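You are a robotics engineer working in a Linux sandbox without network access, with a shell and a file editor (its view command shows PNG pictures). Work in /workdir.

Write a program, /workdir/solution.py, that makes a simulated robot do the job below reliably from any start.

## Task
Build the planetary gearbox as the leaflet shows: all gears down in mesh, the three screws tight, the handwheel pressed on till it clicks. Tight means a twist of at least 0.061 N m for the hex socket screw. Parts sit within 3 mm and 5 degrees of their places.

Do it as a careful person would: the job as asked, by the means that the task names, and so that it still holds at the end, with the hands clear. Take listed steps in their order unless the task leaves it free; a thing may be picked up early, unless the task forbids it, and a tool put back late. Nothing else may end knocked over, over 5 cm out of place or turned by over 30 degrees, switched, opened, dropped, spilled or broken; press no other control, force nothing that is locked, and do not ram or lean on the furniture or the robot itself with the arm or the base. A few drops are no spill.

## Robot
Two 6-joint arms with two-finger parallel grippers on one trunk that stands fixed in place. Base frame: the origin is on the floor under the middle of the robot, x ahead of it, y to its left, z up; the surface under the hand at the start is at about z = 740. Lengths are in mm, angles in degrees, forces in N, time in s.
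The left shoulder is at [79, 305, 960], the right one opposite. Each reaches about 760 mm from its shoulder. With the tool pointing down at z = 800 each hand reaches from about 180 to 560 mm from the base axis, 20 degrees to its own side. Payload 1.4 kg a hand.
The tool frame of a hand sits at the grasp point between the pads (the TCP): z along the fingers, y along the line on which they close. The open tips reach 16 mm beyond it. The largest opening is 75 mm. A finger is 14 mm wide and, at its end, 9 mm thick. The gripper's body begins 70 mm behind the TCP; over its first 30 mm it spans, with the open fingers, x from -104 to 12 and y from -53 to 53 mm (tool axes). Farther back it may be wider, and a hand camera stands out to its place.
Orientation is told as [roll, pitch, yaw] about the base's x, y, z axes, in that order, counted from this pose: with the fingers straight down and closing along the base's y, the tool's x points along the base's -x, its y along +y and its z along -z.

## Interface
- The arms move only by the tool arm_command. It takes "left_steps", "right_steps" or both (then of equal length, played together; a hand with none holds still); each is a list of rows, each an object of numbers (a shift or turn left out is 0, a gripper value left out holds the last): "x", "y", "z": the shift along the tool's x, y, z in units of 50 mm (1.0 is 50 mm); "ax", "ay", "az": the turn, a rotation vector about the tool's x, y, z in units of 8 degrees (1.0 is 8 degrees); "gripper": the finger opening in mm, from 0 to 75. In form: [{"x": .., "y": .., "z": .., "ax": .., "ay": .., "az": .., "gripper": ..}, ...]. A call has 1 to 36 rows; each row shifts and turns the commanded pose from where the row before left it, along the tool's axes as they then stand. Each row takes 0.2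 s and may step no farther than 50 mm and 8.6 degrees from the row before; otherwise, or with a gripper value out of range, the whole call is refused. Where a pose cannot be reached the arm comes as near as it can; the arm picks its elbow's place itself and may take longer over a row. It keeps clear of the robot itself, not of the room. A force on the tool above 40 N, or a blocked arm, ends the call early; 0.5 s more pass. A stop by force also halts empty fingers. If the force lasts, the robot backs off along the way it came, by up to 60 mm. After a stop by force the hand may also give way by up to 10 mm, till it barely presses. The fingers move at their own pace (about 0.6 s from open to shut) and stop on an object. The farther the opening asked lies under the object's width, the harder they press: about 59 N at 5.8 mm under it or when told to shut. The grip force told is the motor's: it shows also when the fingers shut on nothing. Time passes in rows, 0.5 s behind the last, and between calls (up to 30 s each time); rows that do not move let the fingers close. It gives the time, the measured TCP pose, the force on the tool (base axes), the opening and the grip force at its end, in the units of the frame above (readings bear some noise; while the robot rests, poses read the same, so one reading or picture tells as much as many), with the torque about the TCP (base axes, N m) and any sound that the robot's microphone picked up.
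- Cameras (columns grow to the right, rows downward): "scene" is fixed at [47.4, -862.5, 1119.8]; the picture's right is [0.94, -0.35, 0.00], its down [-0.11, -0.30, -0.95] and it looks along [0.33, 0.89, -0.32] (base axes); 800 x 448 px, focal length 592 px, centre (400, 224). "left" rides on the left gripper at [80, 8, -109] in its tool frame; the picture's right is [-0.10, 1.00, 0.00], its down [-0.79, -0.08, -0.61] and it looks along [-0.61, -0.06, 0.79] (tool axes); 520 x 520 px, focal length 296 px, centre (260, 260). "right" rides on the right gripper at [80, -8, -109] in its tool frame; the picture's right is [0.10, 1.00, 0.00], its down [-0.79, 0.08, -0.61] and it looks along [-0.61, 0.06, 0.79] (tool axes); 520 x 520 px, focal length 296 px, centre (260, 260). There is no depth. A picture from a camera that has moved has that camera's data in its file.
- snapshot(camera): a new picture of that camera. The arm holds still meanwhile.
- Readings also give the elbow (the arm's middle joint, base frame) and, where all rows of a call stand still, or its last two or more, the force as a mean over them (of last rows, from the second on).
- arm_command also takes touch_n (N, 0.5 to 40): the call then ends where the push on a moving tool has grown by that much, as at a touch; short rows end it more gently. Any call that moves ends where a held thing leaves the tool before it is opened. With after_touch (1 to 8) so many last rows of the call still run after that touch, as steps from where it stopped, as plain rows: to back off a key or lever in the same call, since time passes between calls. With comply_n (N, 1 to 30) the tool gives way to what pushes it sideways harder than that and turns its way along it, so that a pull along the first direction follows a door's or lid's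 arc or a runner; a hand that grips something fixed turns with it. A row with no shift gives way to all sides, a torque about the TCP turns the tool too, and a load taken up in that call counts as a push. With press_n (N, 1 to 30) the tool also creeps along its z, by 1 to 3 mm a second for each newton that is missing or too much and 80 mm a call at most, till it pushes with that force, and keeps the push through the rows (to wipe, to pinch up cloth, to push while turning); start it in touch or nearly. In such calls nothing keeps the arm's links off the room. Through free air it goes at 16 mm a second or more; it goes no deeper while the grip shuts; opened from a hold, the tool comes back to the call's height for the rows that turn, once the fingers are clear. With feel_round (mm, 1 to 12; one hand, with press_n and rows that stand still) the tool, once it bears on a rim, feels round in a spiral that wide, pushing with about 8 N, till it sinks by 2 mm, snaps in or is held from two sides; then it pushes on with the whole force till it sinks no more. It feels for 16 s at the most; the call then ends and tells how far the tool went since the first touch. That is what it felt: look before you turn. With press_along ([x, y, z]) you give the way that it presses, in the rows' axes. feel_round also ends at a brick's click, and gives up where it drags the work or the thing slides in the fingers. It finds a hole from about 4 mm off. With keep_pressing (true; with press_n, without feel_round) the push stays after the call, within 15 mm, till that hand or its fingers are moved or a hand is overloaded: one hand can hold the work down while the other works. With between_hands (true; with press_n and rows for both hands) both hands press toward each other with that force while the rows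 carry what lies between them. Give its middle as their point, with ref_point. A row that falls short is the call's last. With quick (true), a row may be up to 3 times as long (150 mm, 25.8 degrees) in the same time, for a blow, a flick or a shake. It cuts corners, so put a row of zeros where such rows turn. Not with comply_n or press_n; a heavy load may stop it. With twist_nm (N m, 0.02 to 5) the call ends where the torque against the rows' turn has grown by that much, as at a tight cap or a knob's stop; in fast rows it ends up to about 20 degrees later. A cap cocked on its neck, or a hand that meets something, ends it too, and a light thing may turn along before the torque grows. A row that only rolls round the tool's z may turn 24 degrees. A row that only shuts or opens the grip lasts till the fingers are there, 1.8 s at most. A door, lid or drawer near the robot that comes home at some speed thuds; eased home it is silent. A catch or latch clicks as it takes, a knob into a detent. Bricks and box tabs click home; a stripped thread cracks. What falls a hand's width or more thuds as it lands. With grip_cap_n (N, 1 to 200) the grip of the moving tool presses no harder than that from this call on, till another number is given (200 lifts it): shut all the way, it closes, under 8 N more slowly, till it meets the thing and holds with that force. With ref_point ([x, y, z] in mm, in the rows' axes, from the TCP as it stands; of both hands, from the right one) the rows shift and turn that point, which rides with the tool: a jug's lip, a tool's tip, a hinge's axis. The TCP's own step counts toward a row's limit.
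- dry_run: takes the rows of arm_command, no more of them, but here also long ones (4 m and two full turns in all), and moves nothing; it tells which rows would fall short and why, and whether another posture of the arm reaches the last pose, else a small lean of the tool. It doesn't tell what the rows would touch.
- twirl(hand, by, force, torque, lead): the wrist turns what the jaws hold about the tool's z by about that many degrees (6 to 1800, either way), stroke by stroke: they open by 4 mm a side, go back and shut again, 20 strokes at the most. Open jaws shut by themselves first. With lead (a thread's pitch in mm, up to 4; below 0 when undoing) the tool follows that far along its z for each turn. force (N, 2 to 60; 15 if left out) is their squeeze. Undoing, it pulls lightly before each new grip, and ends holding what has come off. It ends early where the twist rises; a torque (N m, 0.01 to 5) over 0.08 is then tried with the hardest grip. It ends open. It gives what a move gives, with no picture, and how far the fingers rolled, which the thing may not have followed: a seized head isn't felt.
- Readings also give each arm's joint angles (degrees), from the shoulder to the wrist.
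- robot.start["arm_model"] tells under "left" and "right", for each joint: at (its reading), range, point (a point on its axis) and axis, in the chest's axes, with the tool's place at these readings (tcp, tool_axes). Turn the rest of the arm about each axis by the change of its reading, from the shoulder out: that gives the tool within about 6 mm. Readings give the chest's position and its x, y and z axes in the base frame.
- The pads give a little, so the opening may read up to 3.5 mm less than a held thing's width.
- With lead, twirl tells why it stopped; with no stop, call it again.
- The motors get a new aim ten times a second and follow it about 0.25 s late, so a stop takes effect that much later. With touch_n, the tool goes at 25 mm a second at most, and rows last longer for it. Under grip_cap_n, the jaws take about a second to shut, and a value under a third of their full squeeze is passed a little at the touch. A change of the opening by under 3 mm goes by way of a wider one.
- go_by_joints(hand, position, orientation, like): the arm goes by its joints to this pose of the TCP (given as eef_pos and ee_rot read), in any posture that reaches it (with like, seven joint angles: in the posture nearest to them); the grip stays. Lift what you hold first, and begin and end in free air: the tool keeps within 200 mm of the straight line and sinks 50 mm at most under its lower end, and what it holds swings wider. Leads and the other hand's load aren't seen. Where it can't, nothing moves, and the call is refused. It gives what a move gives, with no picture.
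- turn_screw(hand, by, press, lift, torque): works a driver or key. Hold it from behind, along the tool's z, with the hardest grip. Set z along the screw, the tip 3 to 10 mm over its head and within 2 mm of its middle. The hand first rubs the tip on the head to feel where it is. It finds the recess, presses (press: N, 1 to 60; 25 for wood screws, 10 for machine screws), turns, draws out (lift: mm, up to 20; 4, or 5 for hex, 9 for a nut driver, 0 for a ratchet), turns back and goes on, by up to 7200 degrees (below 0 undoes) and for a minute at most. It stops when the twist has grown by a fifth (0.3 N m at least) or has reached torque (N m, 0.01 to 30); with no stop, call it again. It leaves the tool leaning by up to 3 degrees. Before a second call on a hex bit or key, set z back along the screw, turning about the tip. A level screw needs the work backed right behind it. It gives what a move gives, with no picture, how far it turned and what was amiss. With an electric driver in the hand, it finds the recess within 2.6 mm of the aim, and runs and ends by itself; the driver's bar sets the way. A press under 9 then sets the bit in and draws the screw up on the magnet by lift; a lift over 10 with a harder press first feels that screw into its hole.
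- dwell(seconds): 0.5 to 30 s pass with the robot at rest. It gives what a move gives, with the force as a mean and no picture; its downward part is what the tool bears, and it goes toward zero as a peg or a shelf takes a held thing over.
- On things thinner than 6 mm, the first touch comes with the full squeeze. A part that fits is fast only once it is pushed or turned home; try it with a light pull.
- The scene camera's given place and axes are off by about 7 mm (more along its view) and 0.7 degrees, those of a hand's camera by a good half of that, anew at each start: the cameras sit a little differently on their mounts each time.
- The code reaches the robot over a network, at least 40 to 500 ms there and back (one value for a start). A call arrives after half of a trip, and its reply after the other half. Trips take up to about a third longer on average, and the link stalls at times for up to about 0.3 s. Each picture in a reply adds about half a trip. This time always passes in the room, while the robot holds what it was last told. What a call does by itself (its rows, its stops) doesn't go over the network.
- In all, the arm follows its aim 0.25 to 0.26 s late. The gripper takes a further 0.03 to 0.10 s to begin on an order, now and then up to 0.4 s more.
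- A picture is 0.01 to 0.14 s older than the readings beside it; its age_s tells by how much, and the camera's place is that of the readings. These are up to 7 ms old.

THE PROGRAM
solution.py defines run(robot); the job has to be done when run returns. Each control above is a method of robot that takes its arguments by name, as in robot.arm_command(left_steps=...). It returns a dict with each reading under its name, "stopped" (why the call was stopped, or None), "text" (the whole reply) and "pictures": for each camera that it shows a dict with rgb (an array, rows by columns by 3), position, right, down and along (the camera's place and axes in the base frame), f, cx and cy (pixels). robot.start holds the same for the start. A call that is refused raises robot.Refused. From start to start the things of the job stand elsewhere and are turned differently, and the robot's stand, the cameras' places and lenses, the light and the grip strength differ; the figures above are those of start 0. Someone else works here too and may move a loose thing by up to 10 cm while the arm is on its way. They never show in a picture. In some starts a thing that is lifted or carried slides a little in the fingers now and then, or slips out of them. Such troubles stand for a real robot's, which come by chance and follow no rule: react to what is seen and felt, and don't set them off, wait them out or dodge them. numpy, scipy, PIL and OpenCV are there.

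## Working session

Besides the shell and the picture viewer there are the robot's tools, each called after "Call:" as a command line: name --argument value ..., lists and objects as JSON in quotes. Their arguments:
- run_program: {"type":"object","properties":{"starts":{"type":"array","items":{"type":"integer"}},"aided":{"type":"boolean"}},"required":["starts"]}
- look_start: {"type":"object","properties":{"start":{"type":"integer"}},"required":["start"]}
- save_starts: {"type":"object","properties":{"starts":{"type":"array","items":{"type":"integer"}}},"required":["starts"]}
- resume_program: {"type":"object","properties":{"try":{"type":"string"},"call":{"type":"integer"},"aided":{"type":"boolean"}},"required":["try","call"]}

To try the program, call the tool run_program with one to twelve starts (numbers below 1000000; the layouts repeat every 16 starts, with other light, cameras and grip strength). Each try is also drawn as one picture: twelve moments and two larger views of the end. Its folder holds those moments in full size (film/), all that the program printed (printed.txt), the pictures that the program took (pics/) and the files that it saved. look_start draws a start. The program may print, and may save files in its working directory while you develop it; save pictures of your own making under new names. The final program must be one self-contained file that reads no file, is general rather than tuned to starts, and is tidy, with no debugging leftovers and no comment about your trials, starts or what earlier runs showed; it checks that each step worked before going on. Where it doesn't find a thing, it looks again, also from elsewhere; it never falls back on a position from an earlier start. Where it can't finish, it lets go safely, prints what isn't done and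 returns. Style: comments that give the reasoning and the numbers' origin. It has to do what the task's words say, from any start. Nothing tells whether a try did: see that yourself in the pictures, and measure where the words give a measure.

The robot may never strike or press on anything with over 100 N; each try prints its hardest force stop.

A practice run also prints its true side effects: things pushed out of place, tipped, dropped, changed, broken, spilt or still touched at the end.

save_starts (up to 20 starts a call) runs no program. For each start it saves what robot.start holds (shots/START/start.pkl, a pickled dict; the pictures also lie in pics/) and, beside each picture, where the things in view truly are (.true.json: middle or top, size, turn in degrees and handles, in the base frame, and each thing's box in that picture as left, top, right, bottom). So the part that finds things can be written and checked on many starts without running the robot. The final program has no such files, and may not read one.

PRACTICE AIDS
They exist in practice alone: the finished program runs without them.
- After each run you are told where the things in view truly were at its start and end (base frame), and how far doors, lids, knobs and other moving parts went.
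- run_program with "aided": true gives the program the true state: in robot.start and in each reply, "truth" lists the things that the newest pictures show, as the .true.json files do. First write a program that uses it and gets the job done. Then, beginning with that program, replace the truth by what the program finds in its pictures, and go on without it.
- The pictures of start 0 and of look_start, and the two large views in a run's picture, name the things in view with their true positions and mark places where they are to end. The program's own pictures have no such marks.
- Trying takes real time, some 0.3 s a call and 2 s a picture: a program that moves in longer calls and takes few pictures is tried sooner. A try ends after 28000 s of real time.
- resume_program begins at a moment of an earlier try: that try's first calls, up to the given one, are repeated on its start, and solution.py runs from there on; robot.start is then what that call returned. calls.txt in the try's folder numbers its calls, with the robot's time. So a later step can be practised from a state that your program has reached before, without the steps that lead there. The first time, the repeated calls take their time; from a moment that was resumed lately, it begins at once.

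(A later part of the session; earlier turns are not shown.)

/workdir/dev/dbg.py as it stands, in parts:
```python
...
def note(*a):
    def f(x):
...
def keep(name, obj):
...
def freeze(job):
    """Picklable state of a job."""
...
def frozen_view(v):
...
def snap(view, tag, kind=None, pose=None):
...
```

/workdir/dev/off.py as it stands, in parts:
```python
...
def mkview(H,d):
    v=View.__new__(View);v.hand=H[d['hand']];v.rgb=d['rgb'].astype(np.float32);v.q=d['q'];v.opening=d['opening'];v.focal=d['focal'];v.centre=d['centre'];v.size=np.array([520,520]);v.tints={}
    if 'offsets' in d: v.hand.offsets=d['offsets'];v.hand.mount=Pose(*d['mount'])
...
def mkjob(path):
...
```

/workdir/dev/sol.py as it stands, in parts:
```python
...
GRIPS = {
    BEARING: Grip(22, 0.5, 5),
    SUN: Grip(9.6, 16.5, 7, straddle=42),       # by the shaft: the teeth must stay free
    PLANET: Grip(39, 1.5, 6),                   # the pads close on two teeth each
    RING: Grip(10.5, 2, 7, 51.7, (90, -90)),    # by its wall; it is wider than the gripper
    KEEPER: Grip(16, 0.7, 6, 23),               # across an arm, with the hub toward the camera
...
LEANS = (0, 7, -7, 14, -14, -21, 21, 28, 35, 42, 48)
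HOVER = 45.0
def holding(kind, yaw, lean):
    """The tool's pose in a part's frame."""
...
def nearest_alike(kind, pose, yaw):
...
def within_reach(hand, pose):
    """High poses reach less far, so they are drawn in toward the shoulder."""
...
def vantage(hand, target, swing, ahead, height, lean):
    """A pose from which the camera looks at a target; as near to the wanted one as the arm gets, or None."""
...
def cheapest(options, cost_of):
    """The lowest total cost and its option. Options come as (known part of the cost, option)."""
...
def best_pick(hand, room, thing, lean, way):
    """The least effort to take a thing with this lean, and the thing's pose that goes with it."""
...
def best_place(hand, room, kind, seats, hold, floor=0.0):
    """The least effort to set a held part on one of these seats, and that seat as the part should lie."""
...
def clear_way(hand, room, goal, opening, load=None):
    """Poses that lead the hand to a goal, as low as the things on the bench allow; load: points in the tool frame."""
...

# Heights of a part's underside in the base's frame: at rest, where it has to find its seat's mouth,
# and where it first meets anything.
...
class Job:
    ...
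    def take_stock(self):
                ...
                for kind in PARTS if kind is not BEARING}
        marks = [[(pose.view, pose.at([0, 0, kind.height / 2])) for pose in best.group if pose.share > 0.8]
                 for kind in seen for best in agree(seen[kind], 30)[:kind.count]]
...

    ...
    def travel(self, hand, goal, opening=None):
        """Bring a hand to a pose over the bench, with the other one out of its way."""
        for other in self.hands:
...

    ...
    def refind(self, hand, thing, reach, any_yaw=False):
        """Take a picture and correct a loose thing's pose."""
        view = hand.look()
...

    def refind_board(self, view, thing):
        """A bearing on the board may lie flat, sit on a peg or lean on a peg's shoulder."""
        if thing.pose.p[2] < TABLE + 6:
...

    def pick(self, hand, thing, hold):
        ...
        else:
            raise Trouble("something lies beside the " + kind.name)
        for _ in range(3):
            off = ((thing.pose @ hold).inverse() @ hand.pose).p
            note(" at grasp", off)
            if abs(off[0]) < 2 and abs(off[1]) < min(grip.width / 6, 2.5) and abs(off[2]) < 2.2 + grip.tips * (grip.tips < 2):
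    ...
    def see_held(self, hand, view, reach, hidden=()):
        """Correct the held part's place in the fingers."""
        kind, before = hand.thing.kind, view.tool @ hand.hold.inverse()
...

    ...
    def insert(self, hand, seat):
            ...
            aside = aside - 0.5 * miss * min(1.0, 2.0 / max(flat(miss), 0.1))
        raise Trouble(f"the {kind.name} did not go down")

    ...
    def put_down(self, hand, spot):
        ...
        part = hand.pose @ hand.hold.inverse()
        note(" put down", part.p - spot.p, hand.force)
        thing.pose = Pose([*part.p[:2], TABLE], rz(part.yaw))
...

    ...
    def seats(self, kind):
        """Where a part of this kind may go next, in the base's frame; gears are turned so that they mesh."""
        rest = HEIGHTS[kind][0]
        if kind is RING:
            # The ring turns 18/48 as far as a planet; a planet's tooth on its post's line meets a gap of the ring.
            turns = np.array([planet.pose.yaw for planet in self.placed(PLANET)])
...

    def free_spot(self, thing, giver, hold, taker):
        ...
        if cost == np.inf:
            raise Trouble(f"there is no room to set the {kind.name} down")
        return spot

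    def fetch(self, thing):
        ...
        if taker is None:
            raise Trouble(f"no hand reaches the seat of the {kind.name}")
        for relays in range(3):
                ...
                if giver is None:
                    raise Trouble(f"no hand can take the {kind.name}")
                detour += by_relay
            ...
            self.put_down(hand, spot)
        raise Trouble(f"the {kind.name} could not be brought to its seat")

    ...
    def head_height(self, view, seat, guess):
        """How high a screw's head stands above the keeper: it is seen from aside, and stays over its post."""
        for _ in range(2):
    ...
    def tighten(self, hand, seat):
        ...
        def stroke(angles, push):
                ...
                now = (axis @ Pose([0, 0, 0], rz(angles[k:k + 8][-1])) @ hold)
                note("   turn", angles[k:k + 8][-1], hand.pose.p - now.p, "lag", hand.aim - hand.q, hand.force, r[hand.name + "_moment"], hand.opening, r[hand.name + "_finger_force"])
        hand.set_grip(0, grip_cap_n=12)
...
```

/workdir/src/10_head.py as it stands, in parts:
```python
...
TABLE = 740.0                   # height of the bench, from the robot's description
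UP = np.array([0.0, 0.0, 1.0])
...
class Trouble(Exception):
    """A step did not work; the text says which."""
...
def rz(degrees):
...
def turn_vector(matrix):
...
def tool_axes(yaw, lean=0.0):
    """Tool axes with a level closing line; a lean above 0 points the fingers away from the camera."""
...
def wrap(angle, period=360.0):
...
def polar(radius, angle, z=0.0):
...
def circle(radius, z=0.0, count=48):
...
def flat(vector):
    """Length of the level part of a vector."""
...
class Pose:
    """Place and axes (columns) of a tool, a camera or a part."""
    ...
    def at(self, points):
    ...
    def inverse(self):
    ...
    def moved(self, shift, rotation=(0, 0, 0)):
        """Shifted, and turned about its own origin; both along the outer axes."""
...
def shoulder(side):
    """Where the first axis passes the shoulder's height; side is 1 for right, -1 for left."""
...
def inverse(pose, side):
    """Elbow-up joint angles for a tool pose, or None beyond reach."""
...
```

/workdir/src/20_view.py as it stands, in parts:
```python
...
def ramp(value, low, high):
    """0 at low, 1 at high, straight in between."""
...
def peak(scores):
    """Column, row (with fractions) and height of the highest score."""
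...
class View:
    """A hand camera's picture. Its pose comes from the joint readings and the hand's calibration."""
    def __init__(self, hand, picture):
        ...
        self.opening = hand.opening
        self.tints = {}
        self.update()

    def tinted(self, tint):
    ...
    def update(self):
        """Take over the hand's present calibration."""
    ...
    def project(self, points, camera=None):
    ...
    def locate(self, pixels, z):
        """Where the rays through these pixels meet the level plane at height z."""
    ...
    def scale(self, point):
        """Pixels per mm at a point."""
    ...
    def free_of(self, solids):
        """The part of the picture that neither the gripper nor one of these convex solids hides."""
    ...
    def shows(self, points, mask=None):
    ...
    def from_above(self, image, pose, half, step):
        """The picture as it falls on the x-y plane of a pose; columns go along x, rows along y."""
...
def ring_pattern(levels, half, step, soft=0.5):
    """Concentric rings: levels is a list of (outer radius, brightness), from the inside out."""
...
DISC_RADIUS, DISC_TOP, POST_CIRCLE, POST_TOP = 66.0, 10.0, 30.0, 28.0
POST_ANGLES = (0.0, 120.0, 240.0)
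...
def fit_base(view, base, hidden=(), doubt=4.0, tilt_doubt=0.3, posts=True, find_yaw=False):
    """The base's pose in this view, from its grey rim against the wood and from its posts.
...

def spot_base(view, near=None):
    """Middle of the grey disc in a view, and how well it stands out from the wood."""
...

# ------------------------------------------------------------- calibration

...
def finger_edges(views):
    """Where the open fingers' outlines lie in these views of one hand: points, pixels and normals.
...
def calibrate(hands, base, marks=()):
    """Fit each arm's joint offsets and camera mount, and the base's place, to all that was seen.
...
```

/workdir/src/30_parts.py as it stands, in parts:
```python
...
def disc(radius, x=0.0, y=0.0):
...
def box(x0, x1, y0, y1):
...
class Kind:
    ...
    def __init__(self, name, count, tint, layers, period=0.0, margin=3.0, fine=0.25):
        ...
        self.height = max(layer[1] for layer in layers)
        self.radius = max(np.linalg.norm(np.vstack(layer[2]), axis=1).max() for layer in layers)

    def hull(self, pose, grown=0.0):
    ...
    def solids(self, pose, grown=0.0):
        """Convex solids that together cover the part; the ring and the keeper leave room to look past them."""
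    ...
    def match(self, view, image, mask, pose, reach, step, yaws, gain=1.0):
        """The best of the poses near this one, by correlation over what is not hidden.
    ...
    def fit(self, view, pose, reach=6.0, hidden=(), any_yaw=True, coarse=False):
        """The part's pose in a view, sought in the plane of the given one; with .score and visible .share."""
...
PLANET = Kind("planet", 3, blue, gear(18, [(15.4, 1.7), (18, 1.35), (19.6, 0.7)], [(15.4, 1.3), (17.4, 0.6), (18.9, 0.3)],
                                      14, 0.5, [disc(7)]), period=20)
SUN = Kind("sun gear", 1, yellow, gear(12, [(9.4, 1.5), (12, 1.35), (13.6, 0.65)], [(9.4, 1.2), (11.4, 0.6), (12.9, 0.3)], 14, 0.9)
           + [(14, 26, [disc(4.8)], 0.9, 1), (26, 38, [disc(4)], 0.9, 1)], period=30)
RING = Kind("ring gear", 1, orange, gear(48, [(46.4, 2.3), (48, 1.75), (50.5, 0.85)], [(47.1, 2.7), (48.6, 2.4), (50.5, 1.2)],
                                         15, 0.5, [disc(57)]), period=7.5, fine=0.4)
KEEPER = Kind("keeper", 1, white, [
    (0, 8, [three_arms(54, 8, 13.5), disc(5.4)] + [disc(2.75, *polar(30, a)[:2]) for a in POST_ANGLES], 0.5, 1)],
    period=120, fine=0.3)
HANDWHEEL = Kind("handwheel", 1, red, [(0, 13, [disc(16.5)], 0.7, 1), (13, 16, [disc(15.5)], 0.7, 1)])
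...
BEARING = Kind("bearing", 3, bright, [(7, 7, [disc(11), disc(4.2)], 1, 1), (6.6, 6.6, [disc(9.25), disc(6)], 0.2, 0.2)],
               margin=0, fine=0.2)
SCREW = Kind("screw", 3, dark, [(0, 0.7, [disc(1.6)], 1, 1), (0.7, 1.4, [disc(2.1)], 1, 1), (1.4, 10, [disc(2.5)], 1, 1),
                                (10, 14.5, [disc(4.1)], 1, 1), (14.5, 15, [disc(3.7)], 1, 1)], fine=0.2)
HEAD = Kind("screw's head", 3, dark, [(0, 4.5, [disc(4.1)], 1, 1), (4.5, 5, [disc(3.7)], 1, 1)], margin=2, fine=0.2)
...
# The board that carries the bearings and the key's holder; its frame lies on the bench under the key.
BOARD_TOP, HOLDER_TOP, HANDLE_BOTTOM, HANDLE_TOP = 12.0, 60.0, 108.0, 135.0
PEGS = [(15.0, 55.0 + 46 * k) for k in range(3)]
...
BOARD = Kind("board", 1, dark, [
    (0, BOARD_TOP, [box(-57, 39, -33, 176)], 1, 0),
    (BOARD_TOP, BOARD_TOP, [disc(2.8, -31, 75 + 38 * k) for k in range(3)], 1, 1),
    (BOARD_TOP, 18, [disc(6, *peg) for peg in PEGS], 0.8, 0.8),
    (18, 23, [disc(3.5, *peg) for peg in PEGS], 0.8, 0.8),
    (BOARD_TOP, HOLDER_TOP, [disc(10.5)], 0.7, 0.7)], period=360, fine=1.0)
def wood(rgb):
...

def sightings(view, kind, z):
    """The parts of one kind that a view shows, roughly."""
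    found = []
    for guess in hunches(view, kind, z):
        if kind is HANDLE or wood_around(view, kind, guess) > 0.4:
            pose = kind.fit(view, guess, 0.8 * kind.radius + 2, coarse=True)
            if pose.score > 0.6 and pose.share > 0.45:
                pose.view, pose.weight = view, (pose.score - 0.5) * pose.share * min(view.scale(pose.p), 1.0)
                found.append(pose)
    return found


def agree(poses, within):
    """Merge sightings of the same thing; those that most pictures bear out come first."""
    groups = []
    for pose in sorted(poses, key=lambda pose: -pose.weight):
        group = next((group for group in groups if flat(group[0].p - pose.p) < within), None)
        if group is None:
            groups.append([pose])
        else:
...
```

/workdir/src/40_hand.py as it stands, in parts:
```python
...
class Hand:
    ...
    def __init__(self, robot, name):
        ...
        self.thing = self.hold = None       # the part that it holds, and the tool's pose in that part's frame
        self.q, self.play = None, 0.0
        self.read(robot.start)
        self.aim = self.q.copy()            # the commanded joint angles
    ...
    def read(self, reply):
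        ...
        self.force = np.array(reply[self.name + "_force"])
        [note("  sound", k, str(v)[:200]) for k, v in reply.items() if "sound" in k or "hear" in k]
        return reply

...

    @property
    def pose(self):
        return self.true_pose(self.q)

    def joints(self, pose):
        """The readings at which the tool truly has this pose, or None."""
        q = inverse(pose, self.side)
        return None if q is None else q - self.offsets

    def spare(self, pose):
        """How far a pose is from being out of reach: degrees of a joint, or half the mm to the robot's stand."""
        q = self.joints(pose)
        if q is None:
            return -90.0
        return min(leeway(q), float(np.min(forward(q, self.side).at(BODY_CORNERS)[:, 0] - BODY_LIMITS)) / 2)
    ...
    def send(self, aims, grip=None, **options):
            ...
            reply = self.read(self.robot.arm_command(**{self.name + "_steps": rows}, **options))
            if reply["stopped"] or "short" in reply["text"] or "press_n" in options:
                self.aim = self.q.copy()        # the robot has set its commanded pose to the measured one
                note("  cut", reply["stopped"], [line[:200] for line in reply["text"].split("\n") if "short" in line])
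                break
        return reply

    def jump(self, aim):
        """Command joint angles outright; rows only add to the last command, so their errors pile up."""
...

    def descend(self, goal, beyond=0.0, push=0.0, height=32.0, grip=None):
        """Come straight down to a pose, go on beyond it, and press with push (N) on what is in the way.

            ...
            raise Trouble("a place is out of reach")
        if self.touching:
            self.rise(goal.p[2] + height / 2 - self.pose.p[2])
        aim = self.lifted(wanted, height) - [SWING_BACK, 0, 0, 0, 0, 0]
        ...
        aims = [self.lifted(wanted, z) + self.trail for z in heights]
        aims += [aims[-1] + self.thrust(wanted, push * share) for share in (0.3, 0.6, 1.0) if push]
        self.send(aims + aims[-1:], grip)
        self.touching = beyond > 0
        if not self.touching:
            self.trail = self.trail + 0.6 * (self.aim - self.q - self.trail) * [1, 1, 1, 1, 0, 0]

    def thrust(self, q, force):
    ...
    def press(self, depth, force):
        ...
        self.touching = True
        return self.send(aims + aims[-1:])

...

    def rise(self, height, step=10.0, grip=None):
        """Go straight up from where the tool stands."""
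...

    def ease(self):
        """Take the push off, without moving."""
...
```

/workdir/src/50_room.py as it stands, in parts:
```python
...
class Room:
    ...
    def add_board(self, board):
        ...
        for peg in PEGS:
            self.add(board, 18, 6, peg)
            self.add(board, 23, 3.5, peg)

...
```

View /workdir/view/a.png

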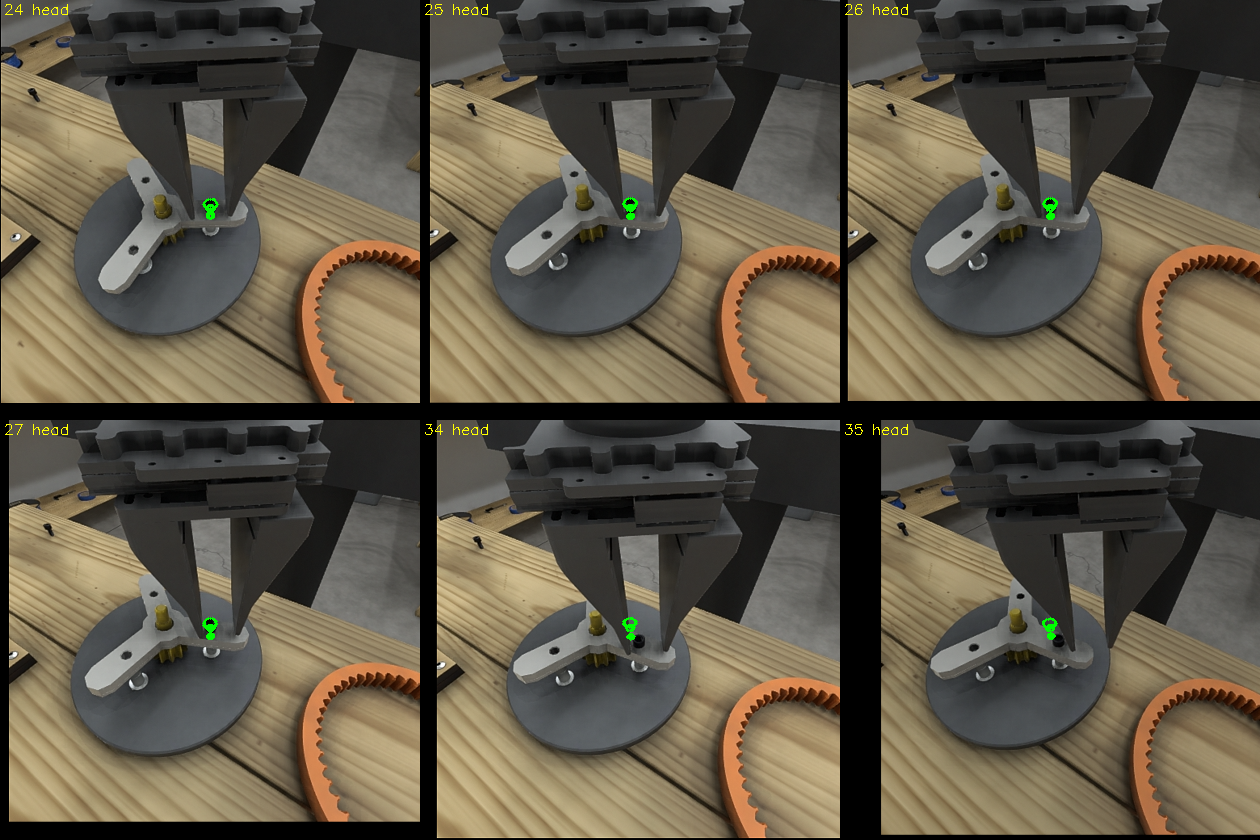

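```bash
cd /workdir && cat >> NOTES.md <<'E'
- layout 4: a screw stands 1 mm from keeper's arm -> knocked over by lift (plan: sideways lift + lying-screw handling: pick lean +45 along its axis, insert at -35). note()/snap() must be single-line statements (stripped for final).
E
python3 - <<'E'
p='src/40_hand.py';s=open(p).read()
s=s.replace('''        [note("  sound", k, str(v)[:200]) for k, v in reply.items() if "sound" in k or "hear" in k]
''','''        self.heard += str(reply.get("heard") or "")
        note("  heard", reply["heard"]) if reply.get("heard") else 0
''')
s=s.replace('''        self.q, self.play = None, 0.0
''','''        self.q, self.play, self.heard = None, 0.0, ""
''')
s=s.replace('''            if reply["stopped"] or "short" in reply["text"] or "press_n" in options:
                self.aim = self.q.copy()        # the robot has set its commanded pose to the measured one
                note("  cut", reply["stopped"], [line[:200] for line in reply["text"].split("\\n") if "short" in line])
                break
        return reply
''','''            if reply["stopped"] or "short" in reply["text"]:
                self.aim = self.q.copy()        # the robot has set its commanded pose to the measured one
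                note("  cut", reply["stopped"], [line[:200] for line in reply["text"].split("\\n") if "short" in line])
                if reply["stopped"] and "twist_nm" not in options:
                    raise Trouble(reply["stopped"])
                break
        return reply
''')
s=s.replace('''        if not self.touching:
            self.trail = self.trail + 0.6 * (self.aim - self.q - self.trail) * [1, 1, 1, 1, 0, 0]
''','''        if not self.touching and self.pose.p[2] < goal.p[2] + 4:
            self.trail = self.trail + 0.6 * (self.aim - self.q - self.trail) * [1, 1, 1, 1, 0, 0]
            self.trail = TRAIL_DOWN + np.clip(self.trail - TRAIL_DOWN, -0.6, 0.6)
''')
s=s.replace("def descend(self, goal, beyond=0.0, push=0.0, height=32.0, grip=None):\n        \"\"\"Come straight down to a pose, go on beyond it, and press with push (N) on what is in the way.",
"def descend(self, goal, beyond=0.0, height=32.0):\n        \"\"\"Come straight down to a pose, and go on beyond it unless something is in the way.")
s=s.replace('''        aims += [aims[-1] + self.thrust(wanted, push * share) for share in (0.3, 0.6, 1.0) if push]
        self.send(aims + aims[-1:], grip)''','''        self.send(aims + aims[-1:])''')
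s=s.replace("        if self.touching:\n            self.rise(goal.p[2] + height / 2 - self.pose.p[2])","        if self.touching or self.pose.p[2] < goal.p[2] + 5:\n            self.rise(goal.p[2] + height / 2 - self.pose.p[2])")
s=s.replace('''    def rise(self,''','''    def swivel(self, centre, angles, push, **options):
        """Turn the tool about the upright through a point, by each of these angles from where it stands."""
        hold = Pose(centre).inverse() @ self.pose
        return self.follow([Pose(centre, rz(angle)) @ hold for angle in angles], push, **options)

    def rise(self,''')
s=s.replace('''    def ease(self):''','''    @property
    def twist(self):
        """The torque (N m) with which the work resists a clockwise turn; the wrist's friction is in it."""
        return float(self.reply[self.name + "_moment"][2])

    def ease(self):''')
open(p,'w').write(s)

p='src/20_view.py';s=open(p).read()
a=s.index("def spot_base(");b=s.index("# ------------------------------------------------------------- calibration")
s=s[:a]+'''def spot_base(view, near=None, reach=260, laden=False):
    """Middle of the grey disc in a view, and how well it stands out from the wood."""
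    r, b = view.rgb[..., 0] + 8, view.rgb[..., 2] + 8
    inside = view.tinted(wood) == 0 if laden else (b > 0.82 * r) & (r < 1.1 * np.percentile(r, 75))
    signs = np.where(inside, 1.0, -1.0).astype(np.float32) * view.free
    if near is None:
        near = view.locate(view.centre - [0, 90], TABLE)
    plane, step = Pose([near[0], near[1], TABLE + DISC_TOP]), 3.0
    pattern = ring_pattern([(60, 1), (71, 0), (86, -1.5), (999, 0)], 87, step)
    scores = cv2.matchTemplate(view.from_above(signs, plane, 87 + reach, step), pattern, cv2.TM_CCORR)
    column, row, score = peak(scores / np.abs(pattern).sum())
    middle = (len(scores) - 1) / 2
    return plane.at([(column - middle) * step, (row - middle) * step, -DISC_TOP]), score


'''+s[b:]
open(p,'w').write(s)
E
cat > src/60_job.py <<'E'

# ---------------------------------------------------------------- the bench

class Thing:
    """A part and where it is: on the bench, or once it is built in, in the base's frame."""

    def __init__(self, kind, pose):
        self.kind, self.pose = kind, pose
        self.askew = False          # it does not lie flat, so it cannot be built in as it is taken
        self.turned = 0.0           # degrees that a screw has been driven in
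        self.tight = False


# Wide pictures are taken from these places of the right hand (x, y, yaw); the left hand's are mirrored.
LOOKOUTS = ((250, -130, 25), (390, -90, 25), (440, -250, 0), (400, -400, -15), (250, -380, -10))
OTHER_LOOKOUTS = ((280, -230, 0), (310, -70, 50), (430, -150, -30), (470, -300, 45), (410, -430, 35), (300, -450, 15))


class Survey:
    """Calibrates the arms, and keeps track of where everything is."""

    def __init__(self, robot):
        self.robot = robot
        self.hands = [Hand(robot, "right"), Hand(robot, "left")]
        self.start_views = {hand: View(hand, robot.start["pictures"][hand.name]) for hand in self.hands}
        self.views = []                 # the wide pictures in which parts are looked for
        self.base = self.board = self.bench = self.area = None
        self.loose, self.built = [], []

    def placed(self, kind):
        return [thing for thing in self.built if thing.kind is kind]

    def room(self, without=None):
        room = Room(self.bench.backdrop)
        room.add_base(self.base)
        room.add_board(self.board)
        for thing in self.loose:
            if thing is not without:
                room.add_part(thing.kind, thing.pose)
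        for thing in self.built:
            if thing is not without:
                room.add_part(thing.kind, self.base @ thing.pose)
        return room

    @staticmethod
    def parking(hand):
        return Pose([270, -380 * hand.side, 950], tool_axes(0))

    def park(self, hand):
        here = hand.pose
        if here.p[2] < 900:
            hand.go(within_reach(hand, Pose([*here.p[:2], 925], here.R)))
        hand.go(self.parking(hand), step=45, rest=0)

    def first_look(self, hand):
        """Wide pictures from the bench's near edge, where nothing tall stands; they also show the fingers."""
        views = [self.start_views[hand]]
        for x, y, yaw in ((265, 380, -10), (265, 260, 0), (275, 140, 15)):
            hand.go(Pose([x, -y * hand.side, 935], tool_axes(yaw * hand.side)), step=45, rest=2)
            views.append(hand.look())
        hand.fingers = views[0], finger_edges(views)
        calibrate([hand], Pose([0, 0, TABLE]))
        self.views += views
        return views

    def wide_look(self, hand, lookouts, height=945):
        """Pictures of the bench from above, with shut fingers, which hide less."""
        views = []
        for x, y, yaw in lookouts:
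            pose = within_reach(hand, Pose([x, y * hand.side, height], tool_axes(yaw * hand.side, 3)))
            hand.go(pose, step=45, grip=0, rest=2)
            views.append(hand.look())
        self.views += views
        return views

    def sight_base(self, view, near=None):
        """Add a view of the bare base to its hand's calibration, if it shows well."""
        view.update()
        place, score = spot_base(view, near, 260 if near is None else 120)
        base = fit_base(view, Pose(place), doubt=10, tilt_doubt=3, find_yaw=True) if score > 0.45 else None
        if base is None or base.posts_seen < 2 or base.rim_points < 45:
            return False
        view.hand.sightings.append((view.q, view.camera.inverse() @ base))
        self.base = calibrate([hand for hand in self.hands if hand.sightings], self.base or
                              Pose([*base.p[:2], TABLE], rz(base.yaw)))
        return True

    def study_base(self, hand):
        """Look at the base from several sides and heights, which tells the arm's joint offsets apart."""
        for swing, ahead, height, lean in ((0, 20, 170, 0), (-50, 40, 130, 0), (-85, 30, 90, 0), (0, 45, 90, 0),
                                           (50, 40, 130, 0), (85, 30, 90, 0), (0, -20, 150, 20)):
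            pose = vantage(hand, self.base.p, swing, ahead, height, lean)
            if pose is not None:
                hand.go(pose, grip=75, rest=2)
                self.views.append(hand.look())
                self.sight_base(self.views[-1], self.base.p)
                note("base", hand.name, swing, pose.p, len(hand.sightings), hand.offsets, self.base.p, self.base.yaw)

    def survey(self):
        """The readings are off by degrees, so both arms are first calibrated against the base and the parts."""
        self.park(self.hands[1])
        for hand in self.hands:
            any(self.sight_base(view) for view in self.first_look(hand)[::-1])
            if self.base is None and hand is self.hands[-1]:
                any(self.sight_base(view) for view in self.wide_look(hand, OTHER_LOOKOUTS))
            self.park(hand)
        if self.base is None:
            any(self.sight_base(view) for view in self.wide_look(self.hands[0], OTHER_LOOKOUTS))
        if self.base is None:
            raise Trouble("the base was not found")
        for hand in self.hands:
            self.study_base(hand)
            self.wide_look(hand, LOOKOUTS)
            self.park(hand)
        for view in self.views:
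            view.update()
        keep("survey", dict(state=freeze(self), views=[frozen_view(v) for v in self.views]))
        self.refine()
        self.bench = Bench(self.views)
        self.take_stock()
        self.area = cv2.convexHull(np.float32([thing.pose.p[:2] for thing in self.loose] + [self.base.p[:2]]))

    def refine(self):
        """Parts that show from several places carry the calibration over to the rest of the bench."""
        marks = []
        for kind in (SUN, PLANET, RING, KEEPER, SCREW, HANDWHEEL):
            for best in self.seen(kind, TABLE, 30)[:kind.count]:
                marks.append([(pose.view, pose.at([0, 0, kind.height / 2])) for pose in best.group if pose.share > 0.8])
        self.base = calibrate(self.hands, self.base, [mark for mark in marks if len(mark) > 1])
        for view in self.views:
            view.update()

    def seen(self, kind, z, within):
        return agree([pose for view in self.views for pose in sightings(view, kind, z)], within)

    def take_stock(self):
        """Find the board and the loose parts in the wide pictures."""
        bearings = self.seen(BEARING, TABLE + BOARD_TOP, 12)
        self.board = self.find_board(bearings[:3]) or self.board
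        if self.board is None:
            raise Trouble("the board with the key was not found")
        self.loose = []
        for kind in sorted(PARTS, key=lambda kind: -kind.radius):
            found = [Thing(kind, pose) for pose in self.seen(kind, TABLE, 10 + kind.radius / 4)
                     if self.plausible(kind, pose)]
            if kind is BEARING:
                found += [Thing(kind, pose) for pose in bearings if self.on_board(pose.p)]
            found.sort(key=lambda thing: -thing.pose.weight)
            self.loose += found[:kind.count - len(self.placed(kind))]
        [note("stock", thing.kind.name, thing.pose.p, thing.pose.weight, len(thing.pose.group)) for thing in self.loose]

    def on_board(self, place):
        x, y, _ = self.board.inverse().at(place)
        return BOARD_SIDES[0] < x < BOARD_SIDES[1] and BOARD_SIDES[2] < y < BOARD_SIDES[3]

    def plausible(self, kind, pose):
        """Pegs, holes and posts look like screws, but no part lies inside another thing."""
        return self.room().gaps(pose.at([[0, 0, 1.0]]))[0] > 0 and (kind.radius > 12 or len(pose.group) > 1)

    def find_board(self, bearings):
        """The board's pose, from the key's red handle and then from the board's own dark edges and pegs."""
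        handles = self.seen(HANDLE, TABLE + HANDLE_BOTTOM, 25)
        if not handles or not (bearings or self.board):
            return None
        handle = handles[0]
        toward = self.board.at([0, 100, 0]) if self.board else np.median([pose.p for pose in bearings], 0)
        guess = Pose([*handle.p[:2], TABLE], rz(handle.yaw + (0 if handle.inverse().at(toward)[1] > 0 else 180)))
        corners = guess.at(np.column_stack([box(*BOARD_SIDES), np.zeros(4)]))
        views = [view for view in self.views if view.shows(corners).sum() > 2]
        fits = []
        for view in sorted(views, key=lambda view: flat(view.camera.p - guess.p))[:4]:
            image, mask = view.tinted(dark), view.free_of([HANDLE.hull(handle)]).astype(np.float32)
            pose = BOARD.match(view, image, mask, guess, 20, 2.0, np.arange(-8, 8.1, 2))
            fits.append(BOARD.match(view, image, mask, pose, 3, 1.0, [-1, 0, 1]))
        fits = [pose for pose in fits if pose.score > 0.4]
        note("board", guess.p, guess.yaw, [(f.p, f.yaw, f.score) for f in fits])
        if not fits:
            return self.board or guess
        return Pose(np.median([pose.p for pose in fits], 0),
                    guess.R @ rz(np.median([wrap(pose.yaw - guess.yaw) for pose in fits])))

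    def see_base(self, view, doubt=4.0, guess=None):
        """Correct the base's pose from a view; False if it is not there."""
        hidden, keepers = view.hand.load(view.tool), self.placed(KEEPER)
        base = fit_base(view, guess or self.base, hidden, doubt, posts=not keepers, find_yaw=guess is not None)
        note(" base", None if base is None else (base.p - self.base.p, wrap(base.yaw - self.base.yaw), base.R[:2, 2] * 57.3, base.rim_points, base.posts_seen))
        if base is None or abs(base.p[2] - TABLE) > 8:
            return False
        yaw = base.yaw
        for keeper in keepers:          # it hides the posts, and tells the base's turn in their stead
            pose = KEEPER.fit(view, base @ keeper.pose, 2, hidden, any_yaw=False)
            if pose.score < 0.6 or abs(wrap(pose.yaw - base.yaw, 120)) > 3:
                pose = KEEPER.fit(view, base @ keeper.pose, 2, hidden)
            note(" keeper", (base.inverse() @ pose).p, wrap(pose.yaw - base.yaw, 120), pose.score, pose.share)
            if pose.score < 0.45:
                return False
            yaw = pose.yaw
        # The base looks the same every 120 degrees; it is taken to have turned the least.
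        self.base = base @ Pose([0, 0, 0], rz(self.base.yaw + wrap(yaw - self.base.yaw, 120) - base.yaw))
        return True

    def find_base(self, views):
        """Look for the base in these views, also where it may have been pushed to."""
        spots = [(*spot_base(view, self.base.p, 130, laden=True), view) for view in views]
        for place, score, view in sorted(spots, key=lambda spot: -spot[1])[:4]:
            note(" spot", place - self.base.p, score)
            if score > 0.35 and self.see_base(view, 12, Pose(place, self.base.R)):
                return True
        return False

    def look_again(self, closer):
        """Forget where the loose things were, and find them anew."""
        self.views = []
        for hand in self.hands:
            self.wide_look(hand, LOOKOUTS)
            self.wide_look(hand, OTHER_LOOKOUTS, 945 - 25 * min(closer, 1))
            self.park(hand)
        keep(f"look{int(self.hands[1].reply['time_s'])}", dict(state=freeze(self), views=[frozen_view(v) for v in self.views], built=[(t.kind.name, t.pose.p, t.pose.R) for t in self.built]))
        self.find_base(self.views)
        self.take_stock()
E
cat > src/65_work.py <<'E'


# ---------------------------------------------------------------- the job
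# Heights of a part's underside in the base's frame: at rest, where it has to find its seat's mouth,
# and where it first meets anything. They were read from the arm when parts touched there.
HEIGHTS = {
    BEARING: (10.7, 28.0, 28.0),        # on a collar; the post
    SUN: (10.7, 21.0, 21.0),            # on a collar; the pin
    PLANET: (10.9, 17.7, 28.0),         # on its bearing; that bearing's rim; the post
    RING: (10.0, 22.0, 25.0),           # on the disc; the planets' teeth
    KEEPER: (26.5, 28.0, 48.7),         # the posts sink 1.5 mm into it; the sun's shaft
    SCREW: (28.5, 34.5, 34.5),          # on the mouth of a post's thread; the keeper
    HANDWHEEL: (39.0, 48.7, 48.7),      # clicked home; the sun's shaft
}
KEEPER_TOP = HEIGHTS[KEEPER][0] + KEEPER.height
# Where a part is aimed from try to try (mm along the camera's view and across it).
SEARCH = [(0, 0), (0, 0), (-0.7, 0), (0.7, 0), (0, 0.7), (0, -0.7), (-1.4, 0), (1.4, 0)]
PUSH = 4.0                      # N; enough to seat a part, and to keep the loose base from sliding
# An M5 screw goes 0.8 mm a turn, so its head meets the keeper after about 2000 degrees.
PITCH, HEAD_GAP, NEARLY_HOME = 0.8, 4.3, 1700.0
SCREW_OPENING = 20.0
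TIGHT = 0.085                   # N m beyond the wrist's friction: the task's 0.061 with room for the reading's noise


class Job(Survey):

    # ------------------------------------------------------------ moving parts

    def travel(self, hand, goal, opening=None):
        """Bring a hand to a pose over the bench, with the other one out of its way."""
        for other in self.hands:
            if other is not hand and flat(other.pose.p - self.parking(other).p) > 40:
                self.park(other)
        hand.trail = TRAIL_DOWN
        load = None if hand.thing is None else hand.thing.kind.hull(hand.hold.inverse())
        way = clear_way(hand, self.room(hand.thing), goal, round(max(hand.opening, opening or 0)), load)
        hand.go(way[0], step=20)
        hand.go(way[1], step=35, grip=opening)
        hand.go(goal, step=20)

    def refind(self, hand, thing, reach, any_yaw=False):
        """Take a picture and correct a loose thing's pose."""
        view = hand.look()
        key = self.board.at([[x, y, HANDLE_BOTTOM + z] for x in (-39, 39) for y in (-13, 13) for z in (-3, 30)])
        pose = thing.kind.fit(view, thing.pose, reach, [key], any_yaw)
        note(" refind", thing.kind.name, pose.p - thing.pose.p, wrap(pose.yaw - thing.pose.yaw), pose.score, pose.share)
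        snap(view, "find", thing.kind, pose)
        if pose.score < 0.55 or pose.share < 0.4:
            raise Trouble(f"the {thing.kind.name} is not where it was")
        thing.pose = nearest_alike(thing.kind, pose, thing.pose.yaw)
        if thing.kind is BEARING and self.on_board(thing.pose.p):
            self.see_pegs(view, thing, [key, BEARING.hull(thing.pose, 1)])

    def see_pegs(self, view, thing, hidden):
        """A bearing on the board may lie flat, sit on a peg or lean on a peg's shoulder."""
        board = BOARD.match(view, view.tinted(dark), view.free_of(hidden).astype(np.float32), self.board, 5, 1.0, [-1, 0, 1])
        if board.score > 0.45:
            self.board = board
        pegs = self.board.at([[*peg, 0] for peg in PEGS])
        top = view.locate(view.project(thing.pose.at([0, 0, BEARING.height])), TABLE + PEG_SHOULDER + BEARING.height)
        if thing.pose.p[2] < TABLE + BOARD_TOP + 3 and min(map(flat, top - pegs)) < 6:
            thing.pose = Pose(top - UP * BEARING.height, thing.pose.R)
        # Lying flat, its middle is at least 17 mm from a peg's.
        thing.askew = 6 < min(map(flat, thing.pose.p - pegs)) < 16.5
        note(" pegs", min(map(flat, thing.pose.p - pegs)), thing.askew, board.score)

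    def pick(self, hand, thing, hold):
        kind, grip = thing.kind, GRIPS[thing.kind]
        self.travel(hand, (thing.pose @ hold).moved(UP * HOVER), grip.opening)
        self.refind(hand, thing, 15, any_yaw=True)
        above = thing.pose.p[2] - TABLE - BOARD_TOP * self.on_board(thing.pose.p)
        for _ in range(3):
            # The open tips touch the ground beside the part: that tells its height better than any picture.
            touch = (thing.pose @ hold).moved(-UP * (above + grip.tips))
            hand.descend(touch, beyond=7, height=HOVER - 5)
            error = hand.pose.p[2] - touch.p[2]
            note(" touch", hand.pose.p - touch.p, turn_vector(hand.pose.R @ touch.R.T), hand.force)
            if abs(error) < 5:
                thing.pose = thing.pose.moved(UP * error)
            self.refind(hand, thing, 6)
            if abs(error) < 5:
                break
        else:
            raise Trouble("something lies beside the " + kind.name)
        for _ in range(3):
            off = hold.R.T @ ((thing.pose.inverse() @ hand.pose).p - hold.p)
            note(" at grasp", off)
            if abs(off[0]) < 2 and abs(off[1]) < min(grip.width / 6, 2.5) and abs(off[2]) < 2.2 + grip.tips * (grip.tips < 2):
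                break
            hand.descend(thing.pose @ hold, height=30)
        if hand.touching:
            hand.ease()
        hand.set_grip(0)
        note(" shut", hand.opening, hand.reply[hand.name + "_finger_force"], ((thing.pose @ hold).inverse() @ hand.pose).p)
        hand.thing, hand.hold = thing, thing.pose.inverse() @ hand.pose
        self.draw_clear(hand)
        hand.rise(35)
        self.see_held(hand.look(), 6)

    def draw_clear(self, hand):
        """A standing screw topples at a touch, so a part beside one is drawn away before it is lifted."""
        thing = hand.thing
        rim = thing.pose.at([[*point, 1.0] for layer in thing.kind.layers for point in along_line(layer[2][0], 4)])
        if all(min(map(flat, rim - other.pose.p)) > 10 for other in self.loose if other.kind is SCREW and other is not thing):
            return
        room = self.room(thing)
        shift = max(circle(8, 0, 16), key=lambda shift: room.gaps(rim + shift).min())
        note(" draw clear", shift, room.gaps(rim).min(), room.gaps(rim + shift).min())
        hand.follow([hand.pose.moved(shift * share) for share in np.linspace(0.2, 1, 5)], 0)

    def see_held(self, view, reach):
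        """Correct the held part's place in the fingers."""
        hand = view.hand
        kind, before = hand.thing.kind, view.tool @ hand.hold.inverse()
        pose = kind.fit(view, before, reach, any_yaw=False)
        snap(view, "held", kind, pose)
        note(" held", (view.tool.inverse() @ pose).p, view.tool.R.T @ (pose.p - before.p), wrap(pose.yaw - before.yaw), pose.score, pose.share, hand.opening)
        if not hand.holds():
            raise Trouble(f"the {kind.name} is not in the fingers")
        if pose.score > 0.55:
            hand.hold = pose.inverse() @ view.tool

    def let_go(self, hand):
        hand.ease()
        hand.set_grip(GRIPS[hand.thing.kind].width + 7)
        hand.thing = hand.hold = None
        hand.rise(50)

    def put_down(self, hand, taker=None):
        """Set the held part on a free place of the bench; taker is the grasp that is to take it from there."""
        thing = hand.thing
        spot = self.free_spot(thing, hand, taker)
        self.travel(hand, (spot @ hand.hold).moved(UP * 35))
        self.see_held(hand.look(), 3)
        hand.descend(spot @ hand.hold, beyond=7)
        note(" put down", spot.p, hand.part.p - spot.p, hand.force)
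        thing.pose, thing.askew = Pose([*hand.part.p[:2], TABLE], rz(hand.part.yaw)), False
        self.let_go(hand)

    # ------------------------------------------------------------ planning

    def seats(self, kind):
        """Where a part of this kind may go next, in the base's frame; gears are turned so that they mesh."""
        rest = HEIGHTS[kind][0]
        if kind is RING:
            # The ring turns 18/48 as far as a planet; a planet's tooth on its post's line meets a gap of the ring.
            turns = np.array([planet.pose.yaw for planet in self.placed(PLANET)])
            return [Pose([0, 0, rest], rz(np.mean(turns[0] + wrap(turns - turns[0], 20)) * 18 / 48))]
        if kind.count == 1:
            return [Pose([0, 0, rest])]
        # A planet turns 12/18 as far as the sun, the other way; a tooth of the sun meets its gap.
        yaw = 10 - self.placed(SUN)[0].pose.yaw * 12 / 18 if kind is PLANET else 0
        places = [polar(POST_CIRCLE, angle, rest) for angle in POST_ANGLES]
        return [Pose(place, rz(yaw)) for place in places
                if all(flat(thing.pose.p - place) > 10 for thing in self.placed(kind))]

    def best_seat(self, hand, room, kind, hold):
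        seats = [self.base @ seat for seat in self.seats(kind)]
        return best_place(hand, room, kind, seats, hold, self.base.p[2] + HEIGHTS[kind][0])

    def free_spot(self, thing, giver, taker):
        """A bare place among the parts where one hand can set a thing down and a given grasp take it again."""
        kind, room = thing.kind, self.room(thing)
        hand, lean, way = taker or (giver, 0, GRIPS[kind].ways[0])
        grid = np.array([[x, y, TABLE] for x in range(220, 560, 15) for y in range(-450, 450, 15)])
        gaps = room.gaps(grid + UP) - kind.radius
        bare = self.bench.bare(grid[:, None] + np.vstack([circle(kind.radius + 8, 0, 12), [[0, 0, 0]]])).mean(1)
        inside = np.array([cv2.pointPolygonTest(self.area, (float(x), float(y)), True) for x, y, _ in grid])
        reaches = [np.linalg.norm((grid - shoulder(arm.side))[:, :2], axis=1) for arm in (giver, hand)]
        rough = (4 * ramp(gaps, 45, 5) ** 2 + 3 * (1 - bare) + 3 * ramp(inside, 0, -40) + ramp(grid[:, 0], 280, 220)
                 + 2 * ramp(reaches[0], 380, 520) + 3 * ramp(reaches[1], 380, 500)
                 + np.linalg.norm(grid - self.base.p, axis=1) / 400)
        rough[(gaps < 5) | (inside < -40) | (bare < 0.4)] = np.inf
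        options = []
        while rough.min() < np.inf and len(options) < 150:
            best = int(np.argmin(rough))
            options += [(rough[best], Pose(grid[best], rz(yaw))) for yaw in np.arange(0, kind.period or 1, 30)]
            rough[np.linalg.norm(grid - grid[best], axis=1) < 40] = np.inf

        def cost_of(spot):
            cost = best_place(giver, room, kind, [spot], giver.hold)[0]
            return cost if cost == np.inf else cost + best_pick(hand, room, Thing(kind, spot), lean, way)[0]
        spot = cheapest(options, cost_of)[1]
        if spot is None:
            raise Trouble(f"there is no room to set the {kind.name} down")
        return best_place(giver, room, kind, [spot], giver.hold)[1]

    def fetch(self, thing):
        """Take a loose part so that it can be built in; tells the hand.

        Where no grasp suits both its place and its seat, it is first set down where one does.
        """
        kind, room = thing.kind, self.room(thing)
        grasps = list(product(self.hands, LEANS, GRIPS[kind].ways))
        fitting = [((grasp[1] / 10) ** 2, grasp) for grasp in grasps if abs(grasp[1]) <= 21]

        @lru_cache(maxsize=None)
        def placing(hand, lean, way):
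            return self.best_seat(hand, room, kind, holding(kind, way, lean))[0]

        @lru_cache(maxsize=None)
        def picking(hand, lean, way):
            return best_pick(hand, room, thing, lean, way)
        onto, taker = cheapest(fitting, lambda grasp: placing(*grasp))
        if taker is None:
            raise Trouble(f"no hand reaches the seat of the {kind.name}")
        for relays in range(4):
            picking.cache_clear()
            direct, grasp = cheapest(fitting, lambda grasp: picking(*grasp)[0] + placing(*grasp))
            detour = onto + 3 * (1 + relays)
            if direct > detour:
                lift, giver = cheapest([((grasp[1] / 25) ** 2, grasp) for grasp in grasps], lambda grasp: picking(*grasp)[0])
                if giver is None:
                    raise Trouble(f"no hand can take the {kind.name}")
                detour += lift
            hand, lean, way = grasp = grasp if direct <= detour else giver
            note("==", kind.name, thing.pose.p, "direct" if direct <= detour else "relay", hand.name, lean, picking(*grasp)[0], onto, direct, detour, "t", hand.reply["time_s"])
            thing.pose = picking(*grasp)[1]
            self.pick(hand, thing, holding(kind, way, lean))
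            if direct <= detour and not thing.askew:
                return hand
            self.put_down(hand, taker)
        raise Trouble(f"the {kind.name} could not be brought to its seat")

    # ------------------------------------------------------------ building

    def sighted(self, view, thing):
        """A built part's pose as this view shows it, in the base's frame."""
        pose = self.base @ thing.pose
        hidden = view.hand.load(view.tool)
        for other in self.built:
            place = self.base @ other.pose
            if other is not thing and other.kind is not BEARING and thing.kind in (SUN, PLANET) and (
                    other.kind is RING or flat(place.p - view.camera.p) < flat(pose.p - view.camera.p)):
                hidden = hidden + other.kind.solids(place)
        seen = thing.kind.fit(view, pose, 6, hidden)
        local = self.base.inverse() @ seen
        local.score = seen.score * (seen.share > 0.35)
        snap(view, "after", thing.kind, seen) if thing is self.built[-1] and not view.hand.thing else 0
        note(" built", thing.kind.name, rz(self.base.yaw - view.tool.yaw - 180) @ (local.p - thing.pose.p), wrap(local.yaw - thing.pose.yaw, thing.kind.period or 1), seen.score, seen.share)
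        return local

    def see_gears(self, view, kind):
        """Note how the gears stand with which a part of this kind has to mesh."""
        for gear in self.placed({PLANET: SUN, RING: PLANET}.get(kind)):
            seen = self.sighted(view, gear)
            if seen.score > 0.7:
                gear.pose = Pose(gear.pose.p, rz(seen.yaw))

    def approach(self, hand):
        """Carry the held part over its seat, which is told in the base's frame."""
        kind = hand.thing.kind
        for _ in range(3):
            seat = self.best_seat(hand, self.room(hand.thing), kind, hand.hold)[1]
            if seat is None:
                raise Trouble(f"the hand does not reach the seat of the {kind.name}")
            seat, before = self.base.inverse() @ seat, self.base
            self.travel(hand, (self.base @ Pose([*seat.p[:2], HEIGHTS[kind][2] + 36], seat.R)) @ hand.hold)
            view = hand.look()
            self.see_held(view, 5)
            if not self.see_base(view, 6):
                hand.go(within_reach(hand, hand.pose.moved(UP * 70)), rest=2)
                if not self.find_base([view, hand.look()]):
                    raise Trouble("the base is not where it was")
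            elif flat(self.base.p - before.p) < 12:
                self.see_gears(view, kind)
                return seat
        raise Trouble("the base does not stay in its place")

    def insert(self, hand):
        """Lower the held part onto a seat, and tell that seat."""
        kind, seat, aside = hand.thing.kind, self.approach(hand), np.zeros(3)
        rest, entry, first = HEIGHTS[kind]

        def tool(height):
            meshed = nearest_alike(kind, self.seats(kind)[0], seat.yaw)
            return self.base @ Pose([*seat.p[:2], height], meshed.R) @ hand.hold

        def part():
            return self.base.inverse() @ hand.part

        def check(held):
            view = hand.look()
            if held:
                self.see_held(view, 3)
            snap(view, "tried", kind, hand.part) if not held else 0
            self.see_base(view, 3)
            self.see_gears(view, kind)
        # A trial run stops just short of the work: it shows how the joints trail there.
        hand.descend(tool(first + (9 if kind is SCREW else 4)))
        check(True)
        note(" @ trial", where(self, hand, seat), hand.trail)
        hand.heard = ""
        for along, across in SEARCH:
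            dither = rz(hand.pose.yaw + 180) @ [along, across, 0]
            hand.descend(tool(entry).moved(aside + dither), beyond=5, height=30 + first - entry)
            note(" @ in", where(self, hand, seat), hand.force, "aside", rz(-hand.pose.yaw - 180) @ aside, along, across)
            for _ in range(2):
                height = part().p[2]
                hand.press(max(height - rest, 0) if height < entry - 3 else 1, PUSH)
                note(" @ on", where(self, hand, seat), hand.force)
                if not rest + 1.5 < part().p[2] < min(entry - 3, height - 1):
                    break
            if part().p[2] > rest + 2 and (kind in (PLANET, RING) or part().p[2] < entry - 2):
                # Teeth that stand on teeth, and a part that sticks in its fit, come free when it is rocked.
                swing = 120 / max(kind.radius, 20)
                hand.swivel(hand.part.p, swing * np.array([0.5, 1, 0.5, 0, -0.5, -1, -0.5, 0]), PUSH)
                hand.press(max(part().p[2] - rest, 0) if part().p[2] < entry - 2 else 1, PUSH)
                note(" @ rocked", where(self, hand, seat), hand.force)
            check(kind is not SCREW)        # the dark hole would pass for the screw's tip
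            note(" @ down", where(self, hand, seat), hand.force)
            if kind is HANDWHEEL and part().p[2] < entry - 3 and not hand.heard:
                hand.press(2, 2.5 * PUSH)
            if hand.heard if kind is HANDWHEEL else part().p[2] < rest + 2.5:
                return Pose(seat.p, rz(part().yaw) if kind is not KEEPER else seat.R)
            miss = self.base.R @ (part().p - seat.p) * [1, 1, 0] - dither
            aside = aside - 0.5 * miss * min(1.0, 2.0 / max(flat(miss), 0.1))
        raise Trouble(f"the {kind.name} did not go down")

    def add(self, kind):
        things = [thing for thing in self.loose if thing.kind is kind]
        if not things:
            raise Trouble(f"a {kind.name} was not found")
        thing = min(things, key=lambda thing: flat(thing.pose.p - self.base.p))
        hand = self.fetch(thing)
        thing.pose = self.insert(hand)
        self.loose.remove(thing)
        self.built.append(thing)
        self.let_go(hand)
        view = hand.look()
        self.see_base(view)
        self.sighted(view, thing)

    # ------------------------------------------------------------ the screws

    def strokes(self, screw, leans):
        """The hand, lean and yaws (clockwise) of the longest stroke round a screw."""
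        room, place = self.room(screw), self.base.at([*screw.pose.p[:2], KEEPER_TOP - 8])
        options = []
        for hand, lean in product(self.hands, leans):
            yaws = hand.outward(place) + np.arange(105, -106, -7.0)
            tools = [Pose(place) @ holding(SCREW, yaw, lean) for yaw in yaws]
            free = [min(hand.spare(tool), hand.spare(tool.moved(UP * 35))) > 6
                    and room.clearance(tool, (8, SCREW_OPENING), self.base.p[2] + KEEPER_TOP + 1) > 2 for tool in tools]
            for good, run in groupby(zip(yaws, free), lambda pair: pair[1]):
                run = [yaw for yaw, _ in run]
                if good and len(run) > 4:
                    options.append((len(run) - lean - flat(place - shoulder(hand.side)) / 100, hand, lean, run))
        if not options:
            raise Trouble("no hand can turn a screw")
        return max(options, key=lambda option: option[0])[1:]

    def take_head(self, hand, screw, yaw, lean):
        """Shut the fingers on a screw's head. They must stay off the keeper, or the screw would pull them onto it."""
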